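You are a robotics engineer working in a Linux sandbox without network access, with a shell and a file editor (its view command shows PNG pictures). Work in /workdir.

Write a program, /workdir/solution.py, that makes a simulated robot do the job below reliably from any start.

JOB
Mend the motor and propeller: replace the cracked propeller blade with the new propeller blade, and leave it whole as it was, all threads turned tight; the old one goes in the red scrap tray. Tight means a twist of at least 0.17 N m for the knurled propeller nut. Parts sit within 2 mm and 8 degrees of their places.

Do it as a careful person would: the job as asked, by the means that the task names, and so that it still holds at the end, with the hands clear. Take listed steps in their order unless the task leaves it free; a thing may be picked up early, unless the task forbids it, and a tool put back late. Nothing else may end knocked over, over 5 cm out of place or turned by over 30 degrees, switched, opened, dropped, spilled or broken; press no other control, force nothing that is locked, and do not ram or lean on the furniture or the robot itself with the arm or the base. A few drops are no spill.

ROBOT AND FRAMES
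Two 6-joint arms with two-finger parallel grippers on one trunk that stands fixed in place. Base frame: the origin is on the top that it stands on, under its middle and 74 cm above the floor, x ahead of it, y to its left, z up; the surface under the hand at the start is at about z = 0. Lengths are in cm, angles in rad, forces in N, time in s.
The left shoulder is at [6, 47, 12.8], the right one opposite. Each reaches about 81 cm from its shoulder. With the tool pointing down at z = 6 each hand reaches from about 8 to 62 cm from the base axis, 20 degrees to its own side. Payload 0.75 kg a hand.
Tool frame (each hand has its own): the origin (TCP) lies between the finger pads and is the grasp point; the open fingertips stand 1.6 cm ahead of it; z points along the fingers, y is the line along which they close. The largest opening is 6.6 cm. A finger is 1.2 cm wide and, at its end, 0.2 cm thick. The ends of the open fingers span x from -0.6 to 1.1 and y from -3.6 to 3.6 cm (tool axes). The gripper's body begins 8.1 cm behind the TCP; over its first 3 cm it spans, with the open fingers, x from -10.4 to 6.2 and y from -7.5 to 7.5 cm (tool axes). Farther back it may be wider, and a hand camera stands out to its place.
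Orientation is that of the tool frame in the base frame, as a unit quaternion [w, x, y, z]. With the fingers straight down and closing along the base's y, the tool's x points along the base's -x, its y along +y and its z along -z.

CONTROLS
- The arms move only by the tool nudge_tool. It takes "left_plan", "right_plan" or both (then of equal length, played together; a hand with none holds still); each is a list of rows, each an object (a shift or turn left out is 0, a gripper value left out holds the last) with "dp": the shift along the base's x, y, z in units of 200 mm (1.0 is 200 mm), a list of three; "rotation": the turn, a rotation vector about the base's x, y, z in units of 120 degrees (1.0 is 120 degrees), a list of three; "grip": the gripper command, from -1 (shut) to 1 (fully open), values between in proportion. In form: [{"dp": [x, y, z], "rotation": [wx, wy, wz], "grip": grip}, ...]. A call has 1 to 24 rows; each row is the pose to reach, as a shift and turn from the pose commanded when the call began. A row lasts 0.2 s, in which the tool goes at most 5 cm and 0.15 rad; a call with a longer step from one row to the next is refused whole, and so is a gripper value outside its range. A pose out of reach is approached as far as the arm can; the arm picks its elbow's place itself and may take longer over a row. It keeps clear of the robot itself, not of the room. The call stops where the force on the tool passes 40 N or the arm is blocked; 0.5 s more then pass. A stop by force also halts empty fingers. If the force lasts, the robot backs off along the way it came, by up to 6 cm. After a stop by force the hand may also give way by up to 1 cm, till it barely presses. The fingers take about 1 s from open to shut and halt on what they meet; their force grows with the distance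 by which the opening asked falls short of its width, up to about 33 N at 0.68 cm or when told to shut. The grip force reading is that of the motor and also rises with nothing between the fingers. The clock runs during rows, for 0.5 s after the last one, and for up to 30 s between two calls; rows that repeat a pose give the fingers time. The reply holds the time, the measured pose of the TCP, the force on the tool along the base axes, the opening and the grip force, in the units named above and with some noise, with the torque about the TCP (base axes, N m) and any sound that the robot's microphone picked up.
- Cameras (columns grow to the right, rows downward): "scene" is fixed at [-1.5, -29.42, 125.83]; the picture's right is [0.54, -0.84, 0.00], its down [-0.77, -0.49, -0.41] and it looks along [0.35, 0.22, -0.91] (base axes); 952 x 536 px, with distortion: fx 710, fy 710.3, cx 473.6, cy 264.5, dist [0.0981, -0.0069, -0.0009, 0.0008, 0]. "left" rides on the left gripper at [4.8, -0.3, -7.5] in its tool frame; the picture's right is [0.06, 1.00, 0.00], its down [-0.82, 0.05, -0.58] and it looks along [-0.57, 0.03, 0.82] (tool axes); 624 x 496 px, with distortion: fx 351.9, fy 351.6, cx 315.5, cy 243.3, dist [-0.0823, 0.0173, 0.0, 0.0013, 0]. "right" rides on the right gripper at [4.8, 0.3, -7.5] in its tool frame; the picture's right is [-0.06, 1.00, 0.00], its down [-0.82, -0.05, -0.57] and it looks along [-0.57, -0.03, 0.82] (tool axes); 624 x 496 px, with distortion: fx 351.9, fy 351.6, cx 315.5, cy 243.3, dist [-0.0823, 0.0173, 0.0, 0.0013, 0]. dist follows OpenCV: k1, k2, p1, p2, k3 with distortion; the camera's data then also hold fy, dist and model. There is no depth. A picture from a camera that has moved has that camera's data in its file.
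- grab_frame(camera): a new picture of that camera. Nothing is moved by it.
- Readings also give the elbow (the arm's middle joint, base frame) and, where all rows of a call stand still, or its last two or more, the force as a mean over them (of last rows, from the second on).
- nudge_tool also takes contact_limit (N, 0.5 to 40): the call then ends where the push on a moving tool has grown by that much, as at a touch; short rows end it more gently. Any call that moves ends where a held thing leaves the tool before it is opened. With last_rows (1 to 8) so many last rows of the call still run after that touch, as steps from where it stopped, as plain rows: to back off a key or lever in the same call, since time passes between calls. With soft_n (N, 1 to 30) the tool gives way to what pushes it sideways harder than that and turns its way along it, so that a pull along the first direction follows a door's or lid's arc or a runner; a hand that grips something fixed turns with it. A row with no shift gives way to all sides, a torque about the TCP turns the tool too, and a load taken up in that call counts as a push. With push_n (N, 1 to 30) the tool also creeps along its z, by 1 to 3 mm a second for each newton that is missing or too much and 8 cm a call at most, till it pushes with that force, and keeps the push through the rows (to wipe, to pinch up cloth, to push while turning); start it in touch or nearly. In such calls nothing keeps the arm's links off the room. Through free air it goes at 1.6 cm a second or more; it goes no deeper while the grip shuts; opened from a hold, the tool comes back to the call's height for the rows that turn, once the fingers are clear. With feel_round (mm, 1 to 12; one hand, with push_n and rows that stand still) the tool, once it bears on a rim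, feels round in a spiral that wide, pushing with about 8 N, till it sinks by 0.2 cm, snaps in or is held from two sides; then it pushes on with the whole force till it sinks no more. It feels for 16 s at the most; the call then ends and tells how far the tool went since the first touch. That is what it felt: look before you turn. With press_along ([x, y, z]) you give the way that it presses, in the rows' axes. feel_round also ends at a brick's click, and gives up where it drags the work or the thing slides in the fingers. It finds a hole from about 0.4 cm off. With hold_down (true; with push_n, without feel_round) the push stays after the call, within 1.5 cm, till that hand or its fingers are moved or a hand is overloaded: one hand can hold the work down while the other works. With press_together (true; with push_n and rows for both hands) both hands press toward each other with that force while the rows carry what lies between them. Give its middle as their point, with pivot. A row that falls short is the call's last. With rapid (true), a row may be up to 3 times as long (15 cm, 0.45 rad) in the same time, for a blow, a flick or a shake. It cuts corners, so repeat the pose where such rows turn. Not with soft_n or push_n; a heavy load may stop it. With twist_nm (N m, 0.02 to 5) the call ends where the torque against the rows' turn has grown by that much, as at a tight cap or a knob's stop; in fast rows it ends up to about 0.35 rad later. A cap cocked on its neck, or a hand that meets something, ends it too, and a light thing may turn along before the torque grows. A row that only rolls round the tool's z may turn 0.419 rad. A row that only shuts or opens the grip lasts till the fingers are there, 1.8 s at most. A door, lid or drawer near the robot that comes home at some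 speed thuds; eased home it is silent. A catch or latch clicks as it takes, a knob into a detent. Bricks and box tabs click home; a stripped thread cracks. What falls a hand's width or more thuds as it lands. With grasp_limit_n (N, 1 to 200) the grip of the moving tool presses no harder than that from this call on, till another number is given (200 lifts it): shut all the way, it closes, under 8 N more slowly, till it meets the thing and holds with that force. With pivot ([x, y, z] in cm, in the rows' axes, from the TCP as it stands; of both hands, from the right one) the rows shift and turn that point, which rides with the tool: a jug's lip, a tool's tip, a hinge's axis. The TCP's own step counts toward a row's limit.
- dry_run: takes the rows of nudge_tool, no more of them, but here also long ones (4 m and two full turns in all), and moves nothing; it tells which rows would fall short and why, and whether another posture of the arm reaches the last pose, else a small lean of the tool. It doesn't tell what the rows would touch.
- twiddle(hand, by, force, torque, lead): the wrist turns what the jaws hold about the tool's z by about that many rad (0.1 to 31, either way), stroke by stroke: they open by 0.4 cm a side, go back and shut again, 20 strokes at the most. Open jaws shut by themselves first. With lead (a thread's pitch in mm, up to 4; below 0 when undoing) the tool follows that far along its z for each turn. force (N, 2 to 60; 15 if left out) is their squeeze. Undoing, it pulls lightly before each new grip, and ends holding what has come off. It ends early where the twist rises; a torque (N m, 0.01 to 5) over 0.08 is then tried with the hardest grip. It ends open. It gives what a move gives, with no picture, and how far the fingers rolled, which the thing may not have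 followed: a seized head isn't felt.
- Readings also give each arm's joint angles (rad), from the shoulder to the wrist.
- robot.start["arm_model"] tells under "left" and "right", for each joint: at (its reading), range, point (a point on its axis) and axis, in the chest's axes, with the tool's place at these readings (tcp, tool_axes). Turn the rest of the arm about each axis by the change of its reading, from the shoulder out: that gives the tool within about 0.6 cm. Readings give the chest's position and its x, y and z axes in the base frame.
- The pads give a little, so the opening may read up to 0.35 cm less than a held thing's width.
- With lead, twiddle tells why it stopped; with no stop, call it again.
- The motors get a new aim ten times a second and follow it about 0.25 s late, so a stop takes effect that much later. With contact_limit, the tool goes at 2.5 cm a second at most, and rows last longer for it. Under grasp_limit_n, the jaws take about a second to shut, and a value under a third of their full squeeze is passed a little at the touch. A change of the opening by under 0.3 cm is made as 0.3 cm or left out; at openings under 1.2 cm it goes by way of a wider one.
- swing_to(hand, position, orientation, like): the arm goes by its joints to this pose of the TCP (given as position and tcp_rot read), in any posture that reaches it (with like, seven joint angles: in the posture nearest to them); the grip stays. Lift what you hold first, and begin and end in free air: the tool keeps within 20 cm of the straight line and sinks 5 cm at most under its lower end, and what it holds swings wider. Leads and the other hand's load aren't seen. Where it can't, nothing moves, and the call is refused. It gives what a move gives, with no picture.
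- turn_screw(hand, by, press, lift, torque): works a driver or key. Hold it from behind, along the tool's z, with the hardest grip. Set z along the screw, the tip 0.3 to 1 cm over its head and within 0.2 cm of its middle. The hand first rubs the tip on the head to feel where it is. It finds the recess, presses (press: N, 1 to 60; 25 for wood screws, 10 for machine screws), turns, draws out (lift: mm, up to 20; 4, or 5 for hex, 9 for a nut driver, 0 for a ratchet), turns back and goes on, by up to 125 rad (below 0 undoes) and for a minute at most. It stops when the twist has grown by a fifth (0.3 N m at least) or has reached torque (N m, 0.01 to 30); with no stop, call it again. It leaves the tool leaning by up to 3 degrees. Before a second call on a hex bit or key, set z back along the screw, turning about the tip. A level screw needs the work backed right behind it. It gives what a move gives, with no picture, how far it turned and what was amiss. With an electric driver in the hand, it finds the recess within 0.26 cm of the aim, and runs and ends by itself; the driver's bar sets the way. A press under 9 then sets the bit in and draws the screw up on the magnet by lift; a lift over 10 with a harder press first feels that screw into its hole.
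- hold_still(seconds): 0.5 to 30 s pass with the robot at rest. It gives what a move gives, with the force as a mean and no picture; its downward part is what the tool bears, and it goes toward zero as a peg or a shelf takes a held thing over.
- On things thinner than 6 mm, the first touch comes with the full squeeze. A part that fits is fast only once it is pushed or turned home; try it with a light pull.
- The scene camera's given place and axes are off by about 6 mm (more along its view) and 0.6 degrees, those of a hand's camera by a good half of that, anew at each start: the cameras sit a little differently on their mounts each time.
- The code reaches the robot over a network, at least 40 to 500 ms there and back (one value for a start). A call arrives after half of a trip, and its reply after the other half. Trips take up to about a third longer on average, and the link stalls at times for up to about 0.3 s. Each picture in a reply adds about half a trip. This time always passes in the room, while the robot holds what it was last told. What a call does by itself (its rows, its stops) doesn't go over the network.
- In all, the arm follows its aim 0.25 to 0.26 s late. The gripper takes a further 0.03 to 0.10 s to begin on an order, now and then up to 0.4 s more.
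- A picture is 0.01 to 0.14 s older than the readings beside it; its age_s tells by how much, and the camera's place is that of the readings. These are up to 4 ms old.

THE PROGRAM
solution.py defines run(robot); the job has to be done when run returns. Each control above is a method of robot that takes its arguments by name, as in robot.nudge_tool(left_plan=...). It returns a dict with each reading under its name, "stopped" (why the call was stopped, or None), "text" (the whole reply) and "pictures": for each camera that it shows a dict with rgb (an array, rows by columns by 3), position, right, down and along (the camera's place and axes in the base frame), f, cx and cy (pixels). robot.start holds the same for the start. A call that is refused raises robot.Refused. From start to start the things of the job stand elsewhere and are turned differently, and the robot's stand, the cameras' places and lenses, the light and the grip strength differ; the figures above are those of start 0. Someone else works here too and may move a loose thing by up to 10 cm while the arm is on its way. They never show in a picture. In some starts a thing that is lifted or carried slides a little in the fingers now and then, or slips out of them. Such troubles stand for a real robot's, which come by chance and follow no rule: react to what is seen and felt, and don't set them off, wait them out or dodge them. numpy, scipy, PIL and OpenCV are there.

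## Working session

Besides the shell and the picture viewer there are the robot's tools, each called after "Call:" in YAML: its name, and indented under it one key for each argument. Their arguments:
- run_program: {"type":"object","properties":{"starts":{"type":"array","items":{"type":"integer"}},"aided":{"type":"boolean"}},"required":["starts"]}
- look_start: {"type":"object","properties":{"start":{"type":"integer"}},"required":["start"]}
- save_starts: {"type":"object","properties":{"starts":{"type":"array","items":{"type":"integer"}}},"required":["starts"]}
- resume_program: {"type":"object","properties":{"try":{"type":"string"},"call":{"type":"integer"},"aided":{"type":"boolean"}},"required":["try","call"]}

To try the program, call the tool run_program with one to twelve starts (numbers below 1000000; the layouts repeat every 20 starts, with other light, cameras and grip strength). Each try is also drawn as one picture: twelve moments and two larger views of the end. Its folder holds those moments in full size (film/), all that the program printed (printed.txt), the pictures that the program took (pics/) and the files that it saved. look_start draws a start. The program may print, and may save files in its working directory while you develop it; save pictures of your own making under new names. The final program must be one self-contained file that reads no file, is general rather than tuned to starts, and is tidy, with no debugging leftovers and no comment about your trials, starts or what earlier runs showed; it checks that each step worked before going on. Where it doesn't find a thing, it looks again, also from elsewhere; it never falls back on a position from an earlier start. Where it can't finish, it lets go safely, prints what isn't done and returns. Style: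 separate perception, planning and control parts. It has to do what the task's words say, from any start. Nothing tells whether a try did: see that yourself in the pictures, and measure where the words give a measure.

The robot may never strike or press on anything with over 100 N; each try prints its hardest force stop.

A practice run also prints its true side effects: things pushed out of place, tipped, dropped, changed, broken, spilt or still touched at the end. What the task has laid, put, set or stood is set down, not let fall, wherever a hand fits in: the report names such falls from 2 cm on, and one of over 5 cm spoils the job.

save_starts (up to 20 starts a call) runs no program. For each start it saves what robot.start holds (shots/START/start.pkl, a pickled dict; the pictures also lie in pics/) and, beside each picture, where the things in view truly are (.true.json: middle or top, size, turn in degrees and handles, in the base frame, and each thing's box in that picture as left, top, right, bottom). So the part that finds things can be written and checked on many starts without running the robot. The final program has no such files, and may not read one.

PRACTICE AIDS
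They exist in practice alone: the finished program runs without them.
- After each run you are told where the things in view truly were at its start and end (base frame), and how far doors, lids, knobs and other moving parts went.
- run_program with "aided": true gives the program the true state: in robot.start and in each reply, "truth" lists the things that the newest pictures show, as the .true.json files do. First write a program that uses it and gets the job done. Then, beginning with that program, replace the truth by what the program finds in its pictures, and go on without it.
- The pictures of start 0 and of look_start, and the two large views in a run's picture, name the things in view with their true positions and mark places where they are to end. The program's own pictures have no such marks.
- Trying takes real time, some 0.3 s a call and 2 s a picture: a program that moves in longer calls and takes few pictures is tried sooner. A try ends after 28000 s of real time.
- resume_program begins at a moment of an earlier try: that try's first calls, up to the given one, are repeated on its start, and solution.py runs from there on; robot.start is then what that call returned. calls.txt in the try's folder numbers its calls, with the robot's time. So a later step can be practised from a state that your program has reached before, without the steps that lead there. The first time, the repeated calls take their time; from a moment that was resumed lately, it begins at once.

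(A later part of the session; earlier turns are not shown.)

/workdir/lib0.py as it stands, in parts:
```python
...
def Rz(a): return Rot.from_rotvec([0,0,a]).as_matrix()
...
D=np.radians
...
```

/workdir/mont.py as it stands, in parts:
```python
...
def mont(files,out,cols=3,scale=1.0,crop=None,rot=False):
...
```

Call:
run_program:
  starts: [0,2,5]
  aided: true

```text
start 0: the program ran to its end; ended at 14 s after 20 calls; force stops 0; side effects: none; picture: runs/006_start0/film.png
truly, at the start (base frame, cm): black cross mount middle [33.0, -1.5, 4.8], turned -90.0 degrees; red motor bell middle [33.0, -1.5, 8.8], turned -90.0 degrees; silver drive collar middle [33.0, -1.5, 8.2], turned -90.0 degrees; grey propeller hub middle [33.0, -1.5, 9.2], turned 180.0 degrees; propeller blade middle [41.5, 16.4, 1.5], turned -90.0 degrees; propeller blade middle [36.1, -6.8, 9.3], turned -60.0 degrees; propeller blade middle [36.1, 3.8, 9.3], turned 60.0 degrees; blue hub plate middle [33.0, -1.5, 10.1], turned -90.0 degrees; white spinner back plate middle [33.0, -1.5, 10.9], turned -90.0 degrees; orange spinner middle [33.0, -1.5, 13.3], turned -90.0 degrees; cracked propeller blade middle [26.9, -1.5, 9.3], turned -180.0 degrees; red scrap tray top [45.5, -20.5, 1.6], turned 90.0 degrees; motor stand middle [33.0, -1.5, 3.0], turned -90.0 degrees; red scrap tray middle [45.5, -20.5, 2.3], turned -90.0 degrees; motor building board middle [37.0, -1.5, 0.6], turned -90.0 degrees; blue club t-shirt middle [30.0, -48.2, 5.3], its own corners (two of the hem, then the upper outer ends) [[42.1, -46.1, 5.5], [41.7, -52.6, 5.0], [33.0, -55.3, 5.1], [33.5, -41.0, 5.3]], the middle of its top edge [42.6, -48.2, 4.9], 27% lying open
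truly, at the end (base frame, cm): black cross mount middle [33.0, -1.5, 4.8], turned -90.0 degrees; red motor bell middle [33.0, -1.5, 8.8], turned -90.0 degrees; grey propeller hub middle [33.0, -1.5, 9.2], turned 180.0 degrees; propeller blade middle [41.5, 16.4, 1.5], turned -90.0 degrees; propeller blade middle [36.1, -6.8, 9.3], turned -60.0 degrees; propeller blade middle [36.1, 3.8, 9.3], turned 60.0 degrees; white spinner back plate middle [33.0, -1.5, 10.9], turned -90.0 degrees; orange spinner middle [33.0, -1.5, 13.3], turned -90.0 degrees; cracked propeller blade middle [26.9, -1.5, 9.3], turned -180.0 degrees; red scrap tray top [45.5, -20.5, 1.6], turned 90.0 degrees; red scrap tray middle [45.5, -20.5, 2.3], turned -90.0 degrees; blue club t-shirt middle [30.0, -48.2, 5.3], its own corners (two of the hem, then the upper outer ends) [[42.1, -46.1, 5.5], [41.7, -52.6, 5.0], [33.0, -55.3, 5.1], [33.5, -41.0, 5.3]], the middle of its top edge [42.6, -48.2, 4.9], 27% lying open; folded blue t-shirt middle [31.0, -48.8, 3.1], turned -89.0 degrees; folded blue t-shirt middle [31.8, -48.3, 1.0], turned -91.0 degrees; motor stand middle [33.0, -1.5, 3.0], turned -90.0 degrees; motor building board middle [37.0, -1.5, 0.6], turned -90.0 degrees

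start 2: the program ran to its end; ended at 19 s after 20 calls; force stops 0; side effects: none; picture: runs/006_start2/film.png
truly, at the start (base frame, cm): black cross mount middle [33.0, -1.5, 4.8], turned -90.0 degrees; red motor bell middle [33.0, -1.5, 8.8], turned -90.0 degrees; silver drive collar middle [33.0, -1.5, 8.2], turned -90.0 degrees; grey propeller hub middle [33.0, -1.5, 9.2], turned 180.0 degrees; propeller blade middle [41.5, 16.4, 1.5], turned -90.0 degrees; propeller blade middle [36.1, -6.8, 9.3], turned -60.0 degrees; propeller blade middle [36.1, 3.8, 9.3], turned 60.0 degrees; blue hub plate middle [33.0, -1.5, 10.1], turned -90.0 degrees; white spinner back plate middle [33.0, -1.5, 10.9], turned -90.0 degrees; orange spinner middle [33.0, -1.5, 13.3], turned -90.0 degrees; cracked propeller blade middle [26.9, -1.5, 9.3], turned -180.0 degrees; red scrap tray top [45.5, -20.5, 1.6], turned 90.0 degrees; motor stand middle [33.0, -1.5, 3.0], turned -90.0 degrees; red scrap tray middle [45.5, -20.5, 2.3], turned -90.0 degrees; motor building board middle [37.0, -1.5, 0.6], turned -90.0 degrees; blue club t-shirt middle [30.0, -48.2, 5.3], its own corners (two of the hem, then the upper outer ends) [[42.1, -46.1, 5.5], [41.7, -52.6, 5.0], [33.0, -55.3, 5.1], [33.5, -41.0, 5.3]], the middle of its top edge [42.6, -48.2, 4.9], 27% lying open
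truly, at the end (base frame, cm): black cross mount middle [33.0, -1.5, 4.8], turned -90.0 degrees; red motor bell middle [33.0, -1.5, 8.8], turned -90.0 degrees; propeller blade middle [41.5, 16.4, 1.5], turned -90.0 degrees; propeller blade middle [36.1, -6.8, 9.3], turned -60.0 degrees; propeller blade middle [36.1, 3.8, 9.3], turned 60.0 degrees; white spinner back plate middle [33.0, -1.5, 10.9], turned -90.0 degrees; orange spinner middle [33.0, -1.5, 13.3], turned -90.0 degrees; cracked propeller blade middle [26.9, -1.5, 9.3], turned -180.0 degrees; red scrap tray top [45.5, -20.5, 1.6], turned 90.0 degrees; red scrap tray middle [45.5, -20.5, 2.3], turned -90.0 degrees; blue club t-shirt middle [30.0, -48.2, 5.3], its own corners (two of the hem, then the upper outer ends) [[42.1, -46.1, 5.5], [41.7, -52.6, 5.0], [33.0, -55.3, 5.1], [33.5, -41.0, 5.3]], the middle of its top edge [42.6, -48.2, 4.9], 27% lying open; folded blue t-shirt middle [31.0, -48.8, 3.1], turned -89.0 degrees; motor stand middle [33.0, -1.5, 3.0], turned -90.0 degrees; folded blue t-shirt middle [31.8, -48.3, 1.0], turned -91.0 degrees; motor building board middle [37.0, -1.5, 0.6], turned -90.0 degrees; motor leaflet middle [66.5, 1.6, 13.3], turned -89.0 degrees

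start 5: the program ran to its end; ended at 24 s after 20 calls; force stops 0; side effects: none; picture: runs/006_start5/film.png
truly, at the start (base frame, cm): black cross mount middle [33.0, -1.5, 4.8], turned -90.0 degrees; red motor bell middle [33.0, -1.5, 8.8], turned -90.0 degrees; silver drive collar middle [33.0, -1.5, 8.2], turned -90.0 degrees; grey propeller hub middle [33.0, -1.5, 9.2], turned -180.0 degrees; propeller blade middle [41.5, 16.4, 1.5], turned -90.0 degrees; propeller blade middle [36.1, -6.8, 9.3], turned -60.0 degrees; propeller blade middle [36.1, 3.8, 9.3], turned 60.0 degrees; blue hub plate middle [33.0, -1.5, 10.1], turned -90.0 degrees; white spinner back plate middle [33.0, -1.5, 10.9], turned -90.0 degrees; orange spinner middle [33.0, -1.5, 13.3], turned -90.0 degrees; cracked propeller blade middle [26.9, -1.5, 9.3], turned 180.0 degrees; red scrap tray top [45.8, -6.3, 1.6], turned -91.0 degrees; motor stand middle [33.0, -1.5, 3.0], turned -90.0 degrees; motor building board middle [37.0, -1.5, 0.6], turned -90.0 degrees; red scrap tray middle [45.8, -6.3, 2.3], turned 89.0 degrees; motor leaflet middle [66.2, -0.1, 13.3], turned -90.0 degrees
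truly, at the end (base frame, cm): black cross mount middle [33.0, -1.5, 4.8], turned -90.0 degrees; red motor bell middle [33.0, -1.5, 8.8], turned -90.0 degrees; silver drive collar middle [33.0, -1.5, 8.2], turned -90.0 degrees; grey propeller hub middle [33.0, -1.5, 9.2], turned -180.0 degrees; propeller blade middle [41.5, 16.4, 1.5], turned -90.0 degrees; propeller blade middle [36.1, -6.8, 9.3], turned -60.0 degrees; propeller blade middle [36.1, 3.8, 9.3], turned 60.0 degrees; blue hub plate middle [33.0, -1.5, 10.1], turned -90.0 degrees; white spinner back plate middle [33.0, -1.5, 10.9], turned -90.0 degrees; orange spinner middle [33.0, -1.5, 13.3], turned -90.0 degrees; cracked propeller blade middle [26.9, -1.5, 9.3], turned 180.0 degrees; red scrap tray top [45.8, -6.3, 1.6], turned -91.0 degrees; blue club t-shirt middle [30.1, -48.2, 5.3], its own corners (two of the hem, then the upper outer ends) [[42.1, -46.1, 5.5], [41.7, -52.6, 5.0], [33.0, -55.2, 5.1], [33.5, -41.0, 5.3]], the middle of its top edge [42.6, -48.2, 4.9], 27% lying open; red scrap tray middle [45.8, -6.3, 2.3], turned 89.0 degrees; folded blue t-shirt middle [31.0, -48.8, 3.1], turned -89.0 degrees; folded blue t-shirt middle [31.9, -48.3, 1.0], turned -91.0 degrees
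```

```bash
cd /workdir; python3 - <<'EOF'
import pickle,cv2,numpy as np
from mont import mont
d=pickle.load(open(f'runs/006_start0/fing.pkl','rb'))
print([(x[0],x[1],x[2]) for x in d])
g=lambda im:(255*(im[...,::-1]/255.)**0.6).astype(np.uint8)
mont([g(d[i][5]['rgb']) for i in (0,4,8,1,5,9)],'tmp/m.png',3,1.0)
EOF
```

```text
[('left', 1, 6.6), ('right', 1, 6.6), ('left', 0.5, 4.99), ('right', 0.5, 4.99), ('left', 0, 3.3), ('right', 0, 3.3), ('left', -0.5, 1.69), ('right', -0.5, 1.69), ('left', -1, 0.0), ('right', -1, 0.0), ('left', 1, 6.6), ('right', 1, 6.55)]
```

View /workdir/tmp/m.png

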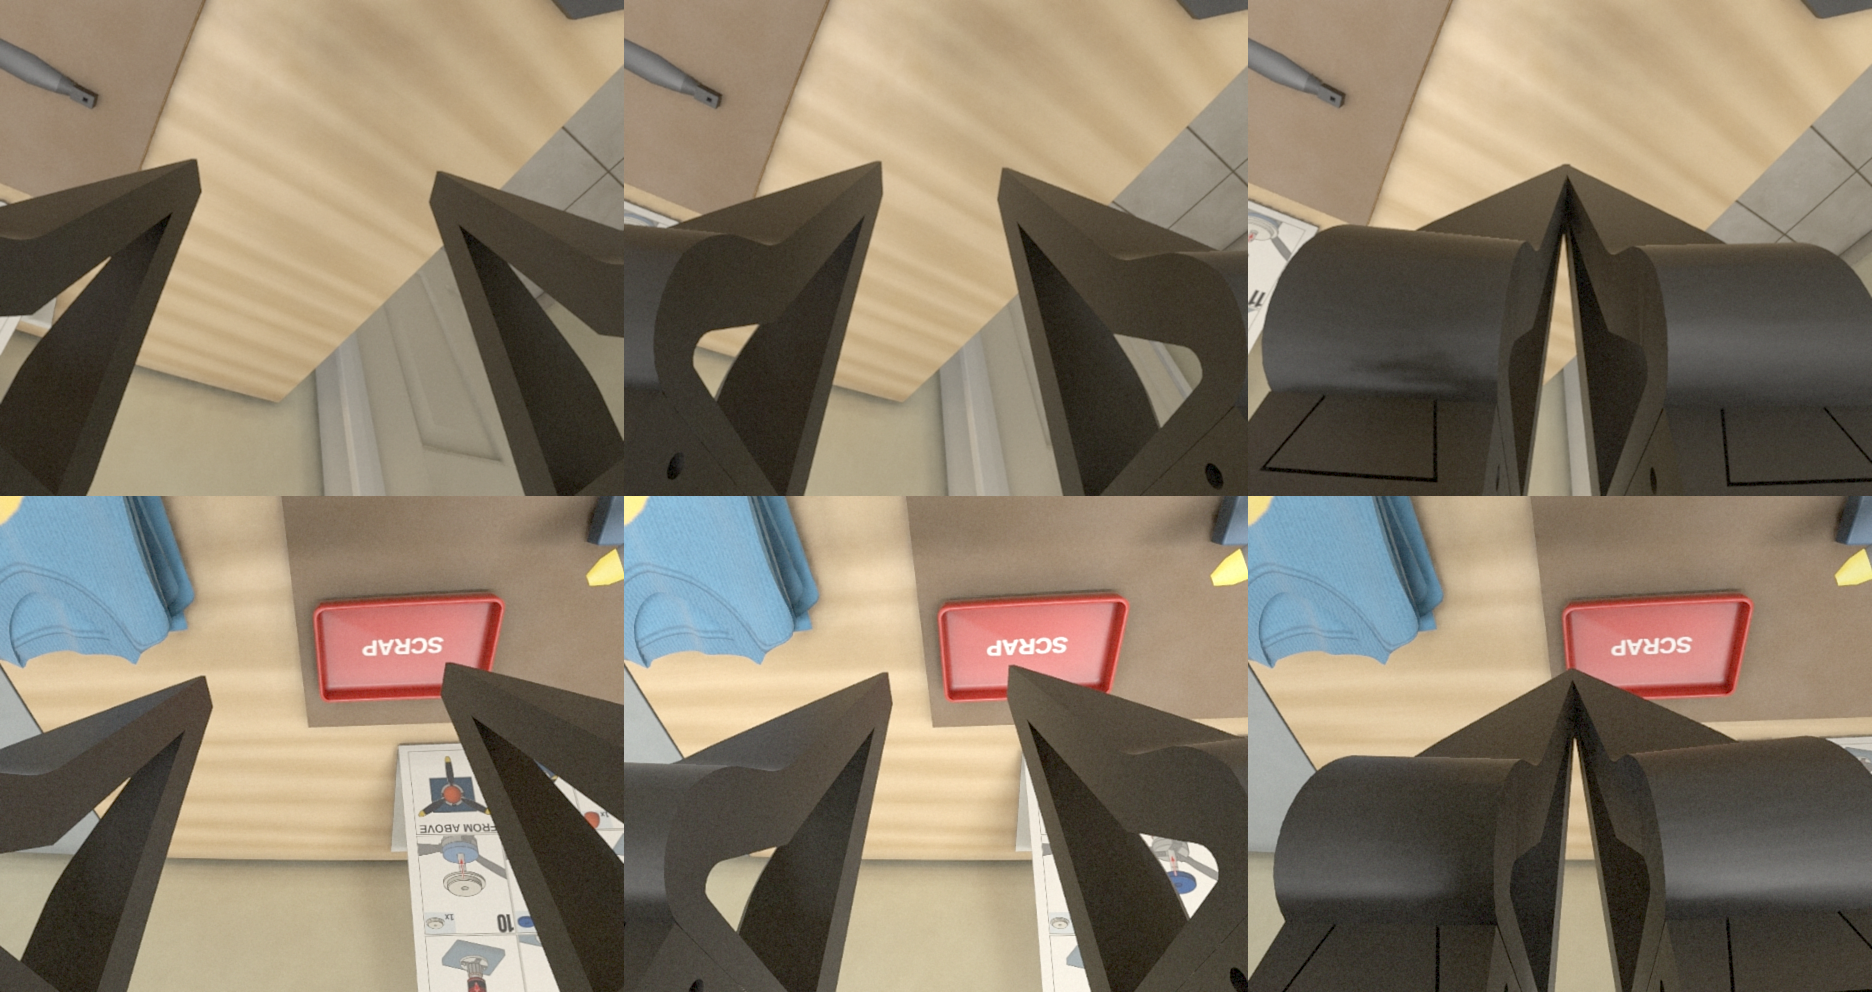

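```bash
cd /workdir; cat > vis0.py <<'EOF'
class View:
    def __init__(s,pic):
        s.rgb=pic['rgb'].astype(np.float32)
        s.f=np.array([pic['f'],pic.get('fy',pic['f'])]); s.c=np.array([pic['cx'],pic['cy']])
        s.dist=np.array(pic.get('dist',np.zeros(5)),float)
        s.R=Rot.from_matrix(np.array([pic['right'],pic['down'],pic['along']]).T).as_matrix(); s.p=np.array(pic['position'],float)
        s.H,s.W=s.rgb.shape[:2]
    def pix(s,X):
        z=np.maximum(X[...,2],1e-3); x=X[...,0]/z; y=X[...,1]/z
        r2=np.minimum(x*x+y*y,2.0); k1,k2,p1,p2,k3=s.dist
        g=1+r2*(k1+r2*(k2+r2*k3))
        return np.stack([x*g+2*p1*x*y+p2*(r2+2*x*x),y*g+p1*(r2+2*y*y)+2*p2*x*y],-1)*s.f+s.c
    def project(s,P,R=None,p=None):
        R=s.R if R is None else R; p=s.p if p is None else p
        return s.pix((np.asarray(P,float)-p)@R)
    def rays(s,uv):
        K=np.array([[s.f[0],0,s.c[0]],[0,s.f[1],s.c[1]],[0,0,1]])
        xy=cv2.undistortPointsIter(np.asarray(uv,float).reshape(-1,1,2),K,s.dist,None,None,(cv2.TERM_CRITERIA_COUNT,20,0)).reshape(-1,2)
        return np.c_[xy,np.ones(len(xy))]@s.R.T
    def on_plane(s,uv,z):
        d=s.rays(uv); return s.p+d*((z-s.p[2])/d[:,2])[:,None]
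    def inside(s,uv,m=4):
        return (uv[...,0]>m)&(uv[...,0]<s.W-1-m)&(uv[...,1]>m)&(uv[...,1]<s.H-1-m)
def sample(img,uv):
    return cv2.remap(img,uv[...,0].astype(np.float32),uv[...,1].astype(np.float32),cv2.INTER_LINEAR,borderMode=cv2.BORDER_REPLICATE)
def seek(view,uv,n,reach,ins,outs,w=3):
    """offset along n (pointing outward) of the best inside->outside step, with score"""
    m=int(np.ceil(reach))+w+1
    s=np.arange(-m,m+1.)
    pts=uv[:,None]+n[:,None]*s[None,:,None]
    ok=view.inside(pts,0)
    a=sample(ins,pts)*ok; b=sample(outs,pts)*ok
    ca=np.cumsum(np.pad(a,((0,0),(1,0))),1); cb=np.cumsum(np.pad(b,((0,0),(1,0))),1)
    k=np.arange(w+1,len(s)-w)
    sc=(ca[:,k]-ca[:,k-w])/w*(cb[:,k+w]-cb[:,k])/w
    off=s[k]-0.5
    best=np.argmax(sc*(1-0.3*(off/(reach+1))**2),1)
    o=off[best]; score=sc[np.arange(len(uv)),best]
    t=np.arange(-3.5,3.51,0.5)
    for _ in range(2):
        c=sample(view.rgb,uv[:,None]+n[:,None]*(o[:,None]+t)[...,None])
        ci=c[:,:3].mean(1); co=c[:,-3:].mean(1); d=ci-co
        f=np.einsum('nsc,nc->ns',c[:,3:-3]-co[:,None],d)/((d*d).sum(1)[:,None]+1e-3)
        o=o+np.clip((f.mean(1)-0.5)*4.5,-1.5,1.5)
    return o,score
def soft(x,a,b): return np.clip((x-a)/(b-a),0,1).astype(np.float32)
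EOF
cat > fing.py <<'EOF'
exec(open('lib0.py').read());exec(open('vis0.py').read())
from scipy.optimize import least_squares
np.set_printoptions(suppress=True,linewidth=220,precision=3)
def mount(h):
    sg=1 if h=='left' else -1
    al=np.array([-0.574,0.035*sg,0.818]); ri=np.array([0.060*sg,0.998,0.0]); al/=np.linalg.norm(al); ri-=al*(ri@al); ri/=np.linalg.norm(ri)
    return np.array([ri,np.cross(al,ri),al]).T,np.array([4.8,-0.3*sg,-7.5])
obs=[]
for s in (0,2,5):
    for h,g,w,p,q,pic in pickle.load(open(f'runs/006_start{s}/fing.pkl','rb')):
        if w>1: obs.append(((s,h),w,View(pic)))
for s in range(20):
    d=pickle.load(open(f'shots/{s}/start.pkl','rb'))
    for h in ('left','right'): obs.append(((s,h),6.6,View(d['pictures'][h])))
keys=sorted({o[0] for o in obs})
# polyline: far edge top, far corner, near corner, near edge top   (x, y beyond w/2, z)
M=np.array([[-2.0,0.2,-2.5],[-0.5,0,1.6],[0.6,0.0,1.6],[2.0,1.2,-2.0]])
def pts(M,w):
    P=[];T=[]
    for sg in (1,-1):
        m=M*[1,sg,1]+[0,sg*w/2,0]
        for i,ts in enumerate([np.linspace(0.1,0.92,14),np.linspace(0.2,0.8,7),np.linspace(0.1,0.7,12)]):
            P.append(m[i]+ts[:,None]*(m[i+1]-m[i])); T.append(np.tile((m[i+1]-m[i])*sg,(len(ts),1)))
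    return np.vstack(P),np.vstack(T)
# initial model from hand-picked pixels of start 0 left (w 6.6 and 3.3)
R0,p0=mount('left')
px={6.6:[[(522,440),(430,203),(438,171),(600,222)],[(105,440),(201,190),(196,159),(30,200)]],3.3:[[(436,440),(374,200),(378,168),(530,240)],[(194,440),(258,193),(257,162),(100,216)]]}
v=obs[0][2]
def res0(x):
    m=x.reshape(4,3);r=[]
    for w in px:
        for k,sg in enumerate((1,-1)):
            uv=v.project(m*[1,sg,1]+[0,sg*w/2,0],R0,p0); t=np.array(px[w][k],float)
            r+=list((uv[1:3]-t[1:3]).ravel())
            for a,b in ((0,1),(3,2)):
                d=uv[a]-uv[b]; d/=np.linalg.norm(d); e=t[a]-uv[b]; r.append(d[0]*e[1]-d[1]*e[0])
    return np.r_[r,(m[0,2]+2.5)*100,(m[3,2]+2.0)*100]
sol=least_squares(res0,M.ravel(),loss='soft_l1'); M=sol.x.reshape(4,3); print(M,sol.fun.round(1))
E={k:np.zeros(6) for k in keys}
def pose(k,e):
    R,p=mount(k[1]); return Rot.from_rotvec(e[3:]).as_matrix()@R,p+e[:3]
def measure(k,w,v,reach):
    R,p=pose(k,E[k]); P,T=pts(M,w); uv=v.project(P,R,p); t=v.project(P+T*1e-3,R,p)-uv; t/=np.linalg.norm(t,axis=1,keepdims=True)
    n=np.c_[t[:,1],-t[:,0]]
    lum=cv2.GaussianBlur(v.rgb.max(2),(0,0),0.8); dark=soft(lum,75,50)
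    o,sc=seek(v,uv,n,reach,dark,1-dark,w=4)
    return uv+n*o[:,None],n,sc>0.5
for reach in (35,20,8,4,3):
    meas=[measure(k,w,v,reach) for k,w,v in obs]
    def r1(k,e,M):
        R,p=pose(k,e); r=[]
        for (kk,w,v),(uv,n,ok) in zip(obs,meas):
            if kk==k: r.append((((v.project(pts(M,w)[0],R,p)-uv)*n).sum(1))[ok])
        return np.concatenate(r)
    sig=np.r_[[0.3]*3,[D(0.3)]*3]
    if reach>4:
        for k in keys: E[k]=least_squares(lambda e:np.r_[r1(k,e,M),e/sig*2],E[k],loss='cauchy',f_scale=reach/8).x
    else:
        import scipy.sparse as sp
        def rall(x):
            m=x[:12].reshape(4,3)
            return np.concatenate([np.r_[r1(k,x[12+6*i:18+6*i],m),x[12+6*i:18+6*i]/sig*0.5] for i,k in enumerate(keys)]+[[(m[0,2]+2.5)*100,(m[3,2]+2.0)*100]])
        S=[]
        for i,k in enumerate(keys):
            row=np.zeros(12+6*len(keys));row[:12]=1;row[12+6*i:18+6*i]=1; S+= [row]*(len(r1(k,E[k],M))+6)
        S+=[np.r_[np.ones(12),np.zeros(6*len(keys))]]*2
        sol=least_squares(rall,np.r_[M.ravel(),np.concatenate([E[k] for k in keys])],loss='soft_l1',f_scale=0.5,jac_sparsity=sp.csr_matrix(np.array(S)),x_scale='jac',max_nfev=60)
        M=sol.x[:12].reshape(4,3)
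        for i,k in enumerate(keys): E[k]=sol.x[12+6*i:18+6*i]
        print(M)
for k in keys: r=r1(k,E[k],M); print(k,E[k][:3],np.degrees(E[k][3:]),len(r),'rms',np.sqrt(np.median(r**2)).round(2))
A=np.array([E[k] for k in keys]); print(A.mean(0),A.std(0))
EOF
python3 fing.py
```

```text
[[-0.608  0.156 -2.5  ]
 [ 0.142  0.009  1.476]
 [ 1.13  -0.017  1.411]
 [ 1.962  0.849 -2.   ]] [ -0.4  -0.3  -0.1   1.1  -0.6  -5.3  -0.8   0.5   0.1  -0.5 -14.4  -0.7  -0.4  -0.6   0.5   0.2  -9.    6.3  -0.1   0.3   0.4  -0.6  -0.5   0.9  -0.    0. ]
[[-1.381  0.339 -2.503]
 [-0.07  -0.021  1.319]
 [ 0.879  0.035  1.476]
 [ 1.621  1.392 -1.995]]
[[-1.574  0.403 -2.501]
 [-0.101 -0.017  1.472]
 [ 0.875  0.032  1.602]
 [ 1.551  1.775 -1.999]]
(0, 'left') [-0.184 -0.022 -0.019] [-0.306 -0.276  0.313] 395 rms 0.11
(0, 'right') [-0.055 -0.215  0.082] [0.323 0.162 0.091] 382 rms 0.13
(1, 'left') [ 0.155 -0.427 -0.983] [-0.134  0.178 -0.08 ] 66 rms 0.09
(1, 'right') [ 0.112 -0.123  0.602] [ 0.099 -0.217 -0.153] 66 rms 0.07
(2, 'left') [-0.108 -0.15   0.401] [-0.034 -0.287  0.138] 396 rms 0.13
(2, 'right') [ 0.127  0.353 -0.561] [ 0.019 -0.246 -0.207] 358 rms 0.11
(3, 'left') [-0.23  -0.337  0.261] [-0.149  0.081 -0.201] 66 rms 0.11
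(3, 'right') [-0.181 -0.158 -0.282] [-0.217  0.011  0.141] 59 rms 0.09
(4, 'left') [ 0.047  0.395 -0.197] [-0.466 -0.02  -0.247] 55 rms 0.07
(4, 'right') [-0.064 -0.148  0.374] [0.168 0.104 0.67 ] 66 rms 0.18
(5, 'left') [ 0.011  0.111 -0.156] [ 0.064 -0.278 -0.153] 296 rms 0.13
(5, 'right') [-0.537  0.127  0.606] [ 0.594 -0.12   0.381] 350 rms 0.15
(6, 'left') [ 0.319 -0.27  -0.223] [-0.332  0.276 -0.165] 66 rms 0.07
(6, 'right') [ 0.438  0.236 -0.275] [ 0.319 -0.097  0.281] 63 rms 0.08
(7, 'left') [-0.255  0.197  0.53 ] [-0.031 -0.085 -0.268] 62 rms 0.1
(7, 'right') [-0.477  0.331  0.287] [0.441 0.906 0.395] 56 rms 0.8
(8, 'left') [ 0.261  0.154 -0.34 ] [-0.272 -0.151 -0.067] 63 rms 0.05
(8, 'right') [ 0.035  0.6   -0.024] [ 0.118 -0.124  0.437] 60 rms 0.09
(9, 'left') [-0.536 -0.044  0.536] [-1.405  0.888 -1.514] 56 rms 0.27
(9, 'right') [0.13  0.428 0.199] [0.201 0.064 0.043] 65 rms 0.09
(10, 'left') [-0.377  0.247  0.383] [-0.     0.273 -0.411] 60 rms 0.9
(10, 'right') [ 0.333  0.293 -0.277] [1.666 1.326 1.643] 46 rms 0.49
(11, 'left') [ 0.121  0.36  -0.474] [-0.163 -0.011 -0.143] 66 rms 0.08
(11, 'right') [ 0.498 -0.068 -0.277] [-0.14   0.038  0.187] 66 rms 0.07
(12, 'left') [ 0.25  -0.419  0.056] [-0.922 -0.145 -0.867] 65 rms 0.24
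(12, 'right') [ 0.067 -0.056 -0.023] [0.236 0.003 0.266] 66 rms 0.07
(13, 'left') [ 0.505 -0.135 -0.161] [-0.184  0.023 -0.235] 62 rms 0.12
(13, 'right') [-0.272 -0.103  0.06 ] [ 0.071 -0.183  0.125] 59 rms 0.11
(14, 'left') [ 0.19   0.248 -0.499] [-0.346  0.002  0.275] 61 rms 0.08
(14, 'right') [-0.014  0.334  0.236] [0.086 0.162 0.287] 66 rms 0.11
(15, 'left') [ 0.04  -0.155 -0.632] [ 0.032  0.01  -0.051] 57 rms 0.09
(15, 'right') [ 0.421 -0.018  0.13 ] [ 0.24  -0.38   0.051] 66 rms 0.1
(16, 'left') [-0.221  0.039  0.349] [-0.549  0.245 -0.029] 66 rms 0.09
(16, 'right') [-0.147  0.24   0.03 ] [0.249 0.072 0.058] 66 rms 0.1
(17, 'left') [ 0.627 -0.194 -0.636] [-0.284 -0.235  0.151] 66 rms 0.08
(17, 'right') [-0.146  0.192 -0.182] [0.716 0.272 0.625] 60 rms 0.22
(18, 'left') [ 0.019 -0.123  0.729] [ 0.113 -0.051 -0.51 ] 66 rms 0.12
(18, 'right') [-0.347  0.006  0.593] [-0.305  0.262 -0.06 ] 66 rms 0.08
(19, 'left') [ 0.29  -0.29   0.026] [-0.039 -0.211 -0.139] 61 rms 0.15
(19, 'right') [ 0.116  0.015 -0.592] [0.083 0.029 0.357] 64 rms 0.07
[ 0.024  0.036 -0.009 -0.     0.001  0.001] [0.285 0.247 0.404 0.008 0.006 0.008]
```

```bash
cd /workdir; cat > dev.py <<'EOF'
exec(open('lib0.py').read());exec(open('kin0.py').read());exec(open('vis0.py').read())
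from scipy.optimize import least_squares
np.set_printoptions(suppress=True,linewidth=220,precision=2)
def mount(h):
    sg=1 if h=='left' else -1
    al=np.array([-0.574,0.035*sg,0.818]); ri=np.array([0.060*sg,0.998,0.0]); al/=np.linalg.norm(al); ri-=al*(ri@al); ri/=np.linalg.norm(ri)
    return np.array([ri,np.cross(al,ri),al]).T,np.array([4.8,-0.3*sg,-7.5])
FM=np.array([[-1.574,0.403,-2.5],[-0.101,-0.017,1.472],[0.875,0.032,1.602],[1.551,1.775,-2.0]])
def finger_pts(w):
    P=[];T=[]
    for sg in (1,-1):
        m=FM*[1,sg,1]+[0,sg*w/2,0]
        for i,ts in enumerate([np.linspace(0.1,0.92,14),np.linspace(0.2,0.8,7),np.linspace(0.1,0.7,12)]):
            P.append(m[i]+ts[:,None]*(m[i+1]-m[i])); T.append(np.tile((m[i+1]-m[i])*sg,(len(ts),1)))
    return np.vstack(P),np.vstack(T)
def calib(v,h,w=6.6):
    R0,p0=mount(h); e=np.zeros(6); P,T=finger_pts(w)
    pose=lambda e:(Rot.from_rotvec(e[3:]).as_matrix()@R0,p0+e[:3])
    lum=cv2.GaussianBlur(v.rgb.max(2),(0,0),0.8); dark=soft(lum,75,50); sig=np.r_[[0.3]*3,[D(0.25)]*3]
    for reach in (35,20,8,4,3):
        uv=v.project(P,*pose(e)); t=v.project(P+T*1e-3,*pose(e))-uv; t/=np.linalg.norm(t,axis=1,keepdims=True); n=np.c_[t[:,1],-t[:,0]]
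        o,sc=seek(v,uv,n,reach,dark,1-dark,w=4); tg=uv+n*o[:,None]; ok=sc>0.5
        e=least_squares(lambda e:np.r_[((v.project(P,*pose(e))-tg)*n).sum(1)[ok],e/sig*0.7],e,loss='cauchy',f_scale=reach/8).x
    return pose(e)
def rect(c,sx,sy,z,yaw,step):
    C=np.array([[-1,-1],[1,-1],[1,1],[-1,1],[-1,-1]])*[sx/2,sy/2]; P=[];T=[]
    for a,b in zip(C[:-1],C[1:]):
        L=np.linalg.norm(b-a); ts=np.arange(0.5,L-0.49,step)/L
        P.append(a+ts[:,None]*(b-a)); T.append(np.tile((b-a)/L,(len(ts),1)))
    P=np.vstack(P);T=np.vstack(T)
    return np.c_[P,np.full(len(P),z)]@Rz(yaw).T+[c[0],c[1],0],np.c_[T,np.zeros(len(T))]@Rz(yaw).T
def classes(v):
    im=cv2.GaussianBlur(v.rgb,(0,0),0.9)+2
    r,g,b=im[...,0],im[...,1],im[...,2]; mx=im.max(2)
    lr=np.log(r/g); lb=np.log(b/g)
    brown=(lr>0.08)&(lr<0.45)&(lb<-0.1)&(lb>-0.45)&(mx>60)&(mx<165)
    ref=np.median(im[brown],0)
    lr=lr-np.log(ref[0]/ref[1]); lb=lb-np.log(ref[2]/ref[1]); ly=np.log(g/ref[1])
    return dict(board=soft(np.hypot(lr,lb),0.2,0.12)*soft(ly,0.5,0.35)*soft(ly,-0.8,-0.6),wood=soft(ly,0.35,0.5)*soft(lb,0.1,0.0),blue=soft(lb-lr,0.5,0.8)),ref
def true_pose(v,c,R=None,p=None,reaches=(45,25,12,6,3,3),dbg=None,hs=3.2):
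    R=v.R if R is None else R; p=v.p if p is None else p
    cl,ref=classes(v)
    Pb,Tb=rect((c[0]+4,c[1]),34,56,1.2,0,0.7); Ps,Ts=rect(c,10,12,hs,0,0.2)
    x=np.zeros(6); piv=p+R[:,2]*9
    def pose(x):
        dR=Rot.from_rotvec(x[3:]).as_matrix(); return dR@R,piv+dR@(p-piv)+x[:3]
    for reach in reaches:
        Rc,pc=pose(x); A=[]
        out=np.cross(Ts,[0,0,1]); far=((pc-Ps)*out).sum(1)<-0.3
        Pl=Ps*[1,1,0]+[0,0,1.2]
        for P,T,i,o_,wt in ((Pb,Tb,cl['board'],cl['wood'],1),(Ps[far],Ts[far],cl['blue'],cl['board'],1),(Pl[~far],Ts[~far],cl['blue'],cl['board'],0.2 if reach>5 else 0.01)):
            X=(P-pc)@Rc; m=X[:,2]>3; P=P[m];T=T[m]
            if not len(P): continue
            uv=v.project(P,Rc,pc); t=v.project(P+T*1e-3,Rc,pc)-uv; t/=np.linalg.norm(t,axis=1,keepdims=True); n=np.c_[-t[:,1],t[:,0]]
            m=v.inside(uv,-reach/2+4)
            if not m.any(): continue
            o,sc=seek(v,uv[m],n[m],reach,i,o_); ok=sc>0.25
            A.append((P[m][ok],(uv[m]+n[m]*o[:,None])[ok],n[m][ok],np.full(ok.sum(),wt)))
        P,tg,n,wt=[np.concatenate(a) for a in zip(*A)]
        f=lambda x:((v.project(P,*pose(x))-tg)*n).sum(1)
        sol=least_squares(lambda x:np.r_[f(x)*wt,x/np.r_[[1.]*3,[0.08]*3]*reach/6],x,loss='cauchy',f_scale=reach/6); x=sol.x
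    r=f(x)
    if dbg is not None:
        im=v.rgb[...,::-1].astype(np.uint8).copy()
        for u,e in zip(tg,r): cv2.circle(im,tuple(np.round(u).astype(int)),1,(0,255,0) if abs(e)<0.7 else (0,0,255),-1)
        dbg.append(im)
    J=sol.jac; sd=np.sqrt(np.diag(np.linalg.inv(J.T@J)))*0.5
    return *pose(x),np.median(np.abs(r[wt>0.5])),(wt>0.5).sum(),sd
def tool_true(Rc,pc,mnt):
    Rt=Rc@mnt[0].T; return pc-Rt@mnt[1],Rt
def tool_read(v,h): return tool_true(v.R,v.p,mount(h))
EOF
cat > an3.py <<'EOF'
exec(open('dev.py').read())
from mont import mont
import sys
for s in (0,2):
    st,d=pickle.load(open(f'runs/004_start{s}/id.pkl','rb'))
    dbg=[];mnt=None
    for i,(h,p,R,r) in enumerate(d):
        if 'pic' not in r: continue
        v=View(r['pic'])
        if mnt is None: mnt=calib(v,h); print(mnt[1])
        Rc,pc,res,n,sd=true_pose(v,(33,-1.5),dbg=dbg)
        pt,Rt=tool_true(Rc,pc,mnt); pr,Rr=tool_read(v,h)
        print(i,'read',pr,'dp mm',(pt-pr)*10,'dR',np.degrees(Rot.from_matrix(Rt@Rr.T).as_rotvec()),'res %.2f'%res,n,sd[:3]*10,np.degrees(sd[3:]))
    mont([dbg[i] for i in (0,-9,-8,-4,-2,-1)],f'tmp/m{s}.png')
EOF
python3 an3.py
```

```text
[ 4.76  0.1  -7.43]
1 read [31.99 -2.87 18.86] dp mm [1.53 6.5  1.07] dR [-1.82 -2.63 -1.66] res 0.23 148 [0.24 0.17 0.23] [0.05 0.07 0.05]
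5 read [31.33 -2.33 18.8 ] dp mm [0.93 7.24 1.35] dR [-1.83 -2.75 -1.78] res 0.19 136 [0.27 0.18 0.24] [0.05 0.07 0.06]
13 read [32.5  -3.03 18.94] dp mm [1.61 6.65 1.27] dR [-1.83 -2.64 -1.73] res 0.22 146 [0.27 0.17 0.23] [0.06 0.07 0.06]
19 read [32.12 -2.57 17.49] dp mm [1.14 6.73 0.52] dR [-1.81 -2.74 -1.61] res 0.20 149 [0.21 0.14 0.2 ] [0.05 0.06 0.05]
27 read [32.   -2.68 18.9 ] dp mm [1.29 6.96 1.13] dR [-1.84 -2.68 -1.73] res 0.20 144 [0.25 0.17 0.22] [0.05 0.07 0.06]
33 read [31.8  -3.   18.38] dp mm [1.51 6.73 0.93] dR [-1.8  -2.72 -1.68] res 0.21 156 [0.22 0.15 0.22] [0.05 0.06 0.05]
41 read [32.25 -2.34 19.57] dp mm [1.41 7.23 1.47] dR [-1.84 -2.57 -1.86] res 0.22 135 [0.3  0.21 0.25] [0.06 0.08 0.06]
47 read [31.35 -2.3  18.46] dp mm [1.12 7.17 0.83] dR [-1.92 -2.68 -1.75] res 0.22 140 [0.25 0.17 0.23] [0.05 0.07 0.06]
55 read [32.53 -3.02 18.36] dp mm [1.58 6.75 1.37] dR [-1.75 -2.71 -1.63] res 0.20 152 [0.24 0.16 0.22] [0.05 0.07 0.05]
61 read [31.58 -3.23 18.37] dp mm [1.37 6.75 1.14] dR [-1.81 -2.75 -1.65] res 0.20 163 [0.21 0.14 0.22] [0.05 0.06 0.04]
69 read [32.37 -1.88 18.3 ] dp mm [ 3.56  9.38 -7.67] dR [-1.28 -3.57 -1.26] res 0.11 109 [0.57 0.19 0.25] [0.04 0.11 0.05]
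75 read [31.98 -2.63 18.22] dp mm [1.19 6.93 1.14] dR [-1.81 -2.72 -1.69] res 0.19 142 [0.24 0.17 0.21] [0.06 0.06 0.06]
83 read [31.92 -2.66 18.27] dp mm [1.42 6.89 0.87] dR [-1.83 -2.75 -1.64] res 0.24 147 [0.24 0.17 0.22] [0.06 0.07 0.06]
86 read [32.21 -3.48 18.34] dp mm [1.39 6.69 0.79] dR [-1.87 -2.79 -1.69] res 0.20 174 [0.22 0.14 0.23] [0.05 0.07 0.04]
87 read [32.19 -1.94 17.97] dp mm [0.92 6.9  0.09] dR [-1.99 -2.67 -1.76] res 0.22 133 [0.24 0.17 0.21] [0.05 0.07 0.06]
88 read [32.86 -3.84 18.66] dp mm [-3.03  5.58 -4.89] dR [-1.62 -4.08 -1.63] res 0.24 188 [0.23 0.12 0.25] [0.04 0.07 0.04]
89 read [31.58 -2.82 17.31] dp mm [1.02 6.45 0.55] dR [-1.83 -2.86 -1.59] res 0.23 156 [0.2  0.15 0.22] [0.05 0.06 0.05]
90 read [32.49 -2.74 18.06] dp mm [0.83 7.   0.16] dR [-2.03 -2.72 -1.68] res 0.20 139 [0.22 0.16 0.21] [0.05 0.07 0.05]
91 read [32.79 -2.86 17.08] dp mm [-1.55  5.58 -3.48] dR [-1.65 -3.76 -1.36] res 0.15 152 [0.21 0.14 0.29] [0.04 0.07 0.04]
92 read [31.93 -1.57 19.76] dp mm [0.95 7.55 1.26] dR [-1.83 -2.59 -2.15] res 0.21 143 [0.28 0.21 0.25] [0.06 0.08 0.06]
93 read [32.21 -2.82 17.28] dp mm [0.71 6.63 0.76] dR [-1.84 -2.8  -1.47] res 0.20 135 [0.22 0.16 0.21] [0.05 0.06 0.06]
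94 read [31.   -1.8  19.42] dp mm [25.26  7.01  1.25] dR [-1.74  0.96 -1.9 ] res 0.30 141 [1.41 0.37 0.28] [0.11 0.24 0.11]
95 read [31.64 -3.29 17.26] dp mm [21.58  5.06 -0.23] dR [-1.17  0.14 -0.76] res 0.25 137 [0.92 0.24 0.24] [0.09 0.17 0.1 ]
96 read [31.62 -3.46 17.24] dp mm [1.16 6.59 0.66] dR [-1.74 -2.86 -1.42] res 0.23 143 [0.24 0.14 0.21] [0.05 0.06 0.05]
97 read [31.15 -1.46 18.7 ] dp mm [0.75 7.54 1.18] dR [-1.81 -2.75 -2.05] res 0.26 139 [0.32 0.2  0.26] [0.06 0.08 0.06]
126 read [31.82 -2.61 18.99] dp mm [-4.92  8.71 -1.16] dR [-2.28 -5.31 -3.63] res 0.20 128 [0.25 0.2  0.31] [0.06 0.08 0.07]
127 read [31.97 -2.7  19.04] dp mm [-20.17   8.38  -0.56] dR [ -2.49 -10.45  -1.76] res 0.24 184 [0.48 0.33 0.16] [0.11 0.16 0.06]
128 read [31.97 -2.8  18.8 ] dp mm [-11.32  10.86   0.98] dR [-3.27 -7.86 -1.89] res 0.27 140 [0.57 0.55 0.26] [0.18 0.19 0.1 ]
129 read [31.96 -2.73 18.79] dp mm [-20.46   8.81  -0.43] dR [ -2.62 -10.75  -1.67] res 0.19 187 [0.42 0.32 0.16] [0.11 0.14 0.06]
130 read [31.92 -2.62 17.98] dp mm [-4.19  8.29 -0.46] dR [-2.37 -5.27 -3.45] res 0.32 137 [0.23 0.21 0.31] [0.07 0.07 0.06]
131 read [32.02 -2.59 17.72] dp mm [0.78 6.92 0.67] dR [-1.86 -2.83 -1.64] res 0.21 147 [0.22 0.15 0.2 ] [0.05 0.06 0.05]
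132 read [32.1  -2.63 17.39] dp mm [4.65 6.46 1.4 ] dR [-1.4  -2.17 -1.28] res 0.14 132 [1.9  0.32 0.17] [0.11 0.27 0.12]
133 read [32.07 -2.64 17.49] dp mm [7.68 5.68 1.26] dR [-0.93 -1.81 -1.04] res 0.16 141 [1.88 0.23 0.19] [0.08 0.28 0.08]
134 read [32.07 -2.71 17.44] dp mm [10.95  7.81  1.29] dR [-1.53 -1.51 -1.61] res 0.16 108 [2.02 0.59 0.19] [0.21 0.32 0.2 ]
135 read [32.08 -2.68 18.01] dp mm [-1.66  4.03 -2.83] dR [-0.78 -4.13 -1.03] res 0.23 109 [0.37 0.21 0.51] [0.06 0.12 0.07]
[ 4.92  0.68 -8.08]
1 read [31.92 -2.67 19.15] dp mm [-1.8   4.1   5.06] dR [1.4  0.82 0.97] res 0.20 138 [0.26 0.19 0.25] [0.06 0.07 0.06]
5 read [31.37 -2.19 19.04] dp mm [-1.96  4.46  5.61] dR [1.41 0.78 0.93] res 0.27 133 [0.28 0.22 0.28] [0.06 0.08 0.06]
13 read [32.59 -2.91 18.77] dp mm [-1.98  4.18  5.06] dR [1.36 0.73 0.94] res 0.27 142 [0.28 0.19 0.26] [0.06 0.08 0.06]
19 read [32.13 -2.48 17.48] dp mm [-5.73  3.   -0.22] dR [ 1.79 -0.52  1.13] res 0.25 156 [0.2  0.17 0.27] [0.05 0.06 0.06]
27 read [32.06 -2.53 18.95] dp mm [-2.11  4.3   5.3 ] dR [1.37 0.73 0.98] res 0.22 134 [0.27 0.19 0.26] [0.06 0.08 0.06]
33 read [31.8  -2.87 17.85] dp mm [-5.54  3.03 -0.21] dR [ 1.82 -0.41  1.12] res 0.23 166 [0.22 0.17 0.32] [0.05 0.07 0.05]
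41 read [32.21 -2.25 19.28] dp mm [-2.    4.63  5.52] dR [1.34 0.76 0.92] res 0.23 129 [0.29 0.22 0.28] [0.06 0.08 0.07]
47 read [31.4  -2.15 18.68] dp mm [-4.83  6.51  6.4 ] dR [ 0.63 -0.18  1.11] res 0.13 140 [0.29 0.21 0.25] [0.07 0.09 0.06]
55 read [32.73 -2.92 18.76] dp mm [-1.77  4.2   4.91] dR [1.38 0.83 1.03] res 0.24 139 [0.28 0.18 0.25] [0.05 0.08 0.06]
61 read [31.67 -3.07 18.61] dp mm [-5.55  3.   -0.23] dR [ 1.81 -0.42  1.16] res 0.24 175 [0.23 0.16 0.3 ] [0.05 0.07 0.05]
69 read [32.36 -1.89 18.56] dp mm [-5.45  6.61  0.48] dR [ 1.39 -0.47  0.98] res 0.14 124 [0.24 0.19 0.26] [0.04 0.06 0.05]
75 read [32.04 -2.51 18.48] dp mm [-1.98  4.41  5.63] dR [1.38 0.77 0.94] res 0.27 137 [0.27 0.2  0.24] [0.06 0.07 0.06]
83 read [31.99 -2.51 18.46] dp mm [-2.01  4.48  5.31] dR [1.36 0.79 0.99] res 0.27 134 [0.28 0.19 0.27] [0.06 0.08 0.06]
86 read [32.33 -3.22 18.18] dp mm [-5.89  3.13 -0.33] dR [ 1.78 -0.46  1.14] res 0.21 177 [0.25 0.15 0.32] [0.05 0.08 0.05]
87 read [32.37 -1.82 18.15] dp mm [-2.13  4.39  5.43] dR [1.37 0.7  0.84] res 0.33 130 [0.28 0.23 0.26] [0.07 0.08 0.07]
88 read [32.97 -3.88 18.86] dp mm [-5.45  6.19  0.26] dR [ 1.49 -0.36  0.9 ] res 0.25 182 [0.24 0.27 0.25] [0.04 0.07 0.04]
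89 read [31.57 -2.76 17.52] dp mm [-5.51  2.89 -0.23] dR [ 1.83 -0.38  1.09] res 0.22 167 [0.21 0.16 0.3 ] [0.05 0.07 0.05]
90 read [32.49 -2.65 18.27] dp mm [-5.7   2.97  0.19] dR [ 1.79 -0.58  1.03] res 0.28 145 [0.25 0.18 0.31] [0.05 0.07 0.07]
91 read [32.82 -2.82 17.32] dp mm [-5.68  3.14 -0.23] dR [ 1.75 -0.6   1.06] res 0.23 141 [0.23 0.16 0.28] [0.04 0.07 0.06]
92 read [32.1  -1.47 19.79] dp mm [-1.7   4.71  5.01] dR [1.36 0.88 0.98] res 0.26 129 [0.32 0.23 0.29] [0.06 0.09 0.07]
93 read [32.33 -2.84 17.12] dp mm [-5.35  3.49  0.6 ] dR [ 1.69 -0.45  1.04] res 0.24 139 [0.22 0.15 0.28] [0.04 0.07 0.07]
94 read [31.02 -1.57 19.49] dp mm [-12.94   6.65   5.37] dR [ 0.84 -0.71  0.42] res 0.27 127 [1.34 0.27 0.31] [0.07 0.17 0.11]
95 read [31.52 -3.32 17.29] dp mm [-2.95  3.17  1.36] dR [1.73 0.06 1.19] res 0.16 125 [0.61 0.15 0.38] [0.04 0.13 0.06]
96 read [31.66 -3.44 17.58] dp mm [2.46 3.54 4.25] dR [1.69 1.32 1.11] res 0.19 125 [0.58 0.19 0.23] [0.06 0.12 0.06]
97 read [31.27 -1.28 18.75] dp mm [-2.14  4.62  5.78] dR [1.35 0.99 0.96] res 0.26 136 [0.27 0.23 0.27] [0.07 0.08 0.06]
126 read [31.91 -2.56 19.05] dp mm [-9.23  6.95 -6.89] dR [ 2.18 -1.65 -0.62] res 0.31 112 [0.3  0.29 0.48] [0.07 0.08 0.08]
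127 read [32.09 -2.58 18.98] dp mm [-25.51   6.94   3.33] dR [ 0.06 -7.24  1.25] res 0.21 162 [0.51 0.37 0.19] [0.12 0.16 0.07]
128 read [32.1  -2.63 19.01] dp mm [-16.95   7.61   4.21] dR [-0.23 -4.58  0.86] res 0.34 118 [0.59 0.39 0.27] [0.12 0.18 0.08]
129 read [32.05 -2.53 18.72] dp mm [-26.94   5.09   2.2 ] dR [ 0.67 -7.86  1.2 ] res 0.25 164 [0.47 0.39 0.2 ] [0.12 0.15 0.07]
130 read [32.1  -2.48 18.39] dp mm [-8.65  6.03  1.94] dR [ 1.13 -1.95 -1.05] res 0.24 105 [0.3  0.27 0.45] [0.08 0.09 0.08]
131 read [32.12 -2.46 17.79] dp mm [-5.65  3.1  -0.1 ] dR [ 1.75 -0.51  1.11] res 0.22 155 [0.21 0.16 0.27] [0.04 0.06 0.06]
132 read [32.23 -2.47 17.38] dp mm [6.79 2.94 5.5 ] dR [2.05 2.08 1.34] res 0.21 121 [0.85 0.3  0.19] [0.1  0.15 0.1 ]
133 read [32.22 -2.5  17.34] dp mm [0.71 3.8  6.15] dR [1.87 1.13 1.21] res 0.15 130 [0.8  0.19 0.17] [0.06 0.12 0.06]
134 read [32.16 -2.46 17.6 ] dp mm [7.08 4.49 5.85] dR [1.56 1.95 1.06] res 0.15 124 [1.35 0.45 0.2 ] [0.15 0.22 0.13]
135 read [32.09 -2.54 18.08] dp mm [-2.03  2.31  4.65] dR [2.25 0.27 1.8 ] res 0.28 134 [0.29 0.2  0.25] [0.06 0.08 0.06]
```

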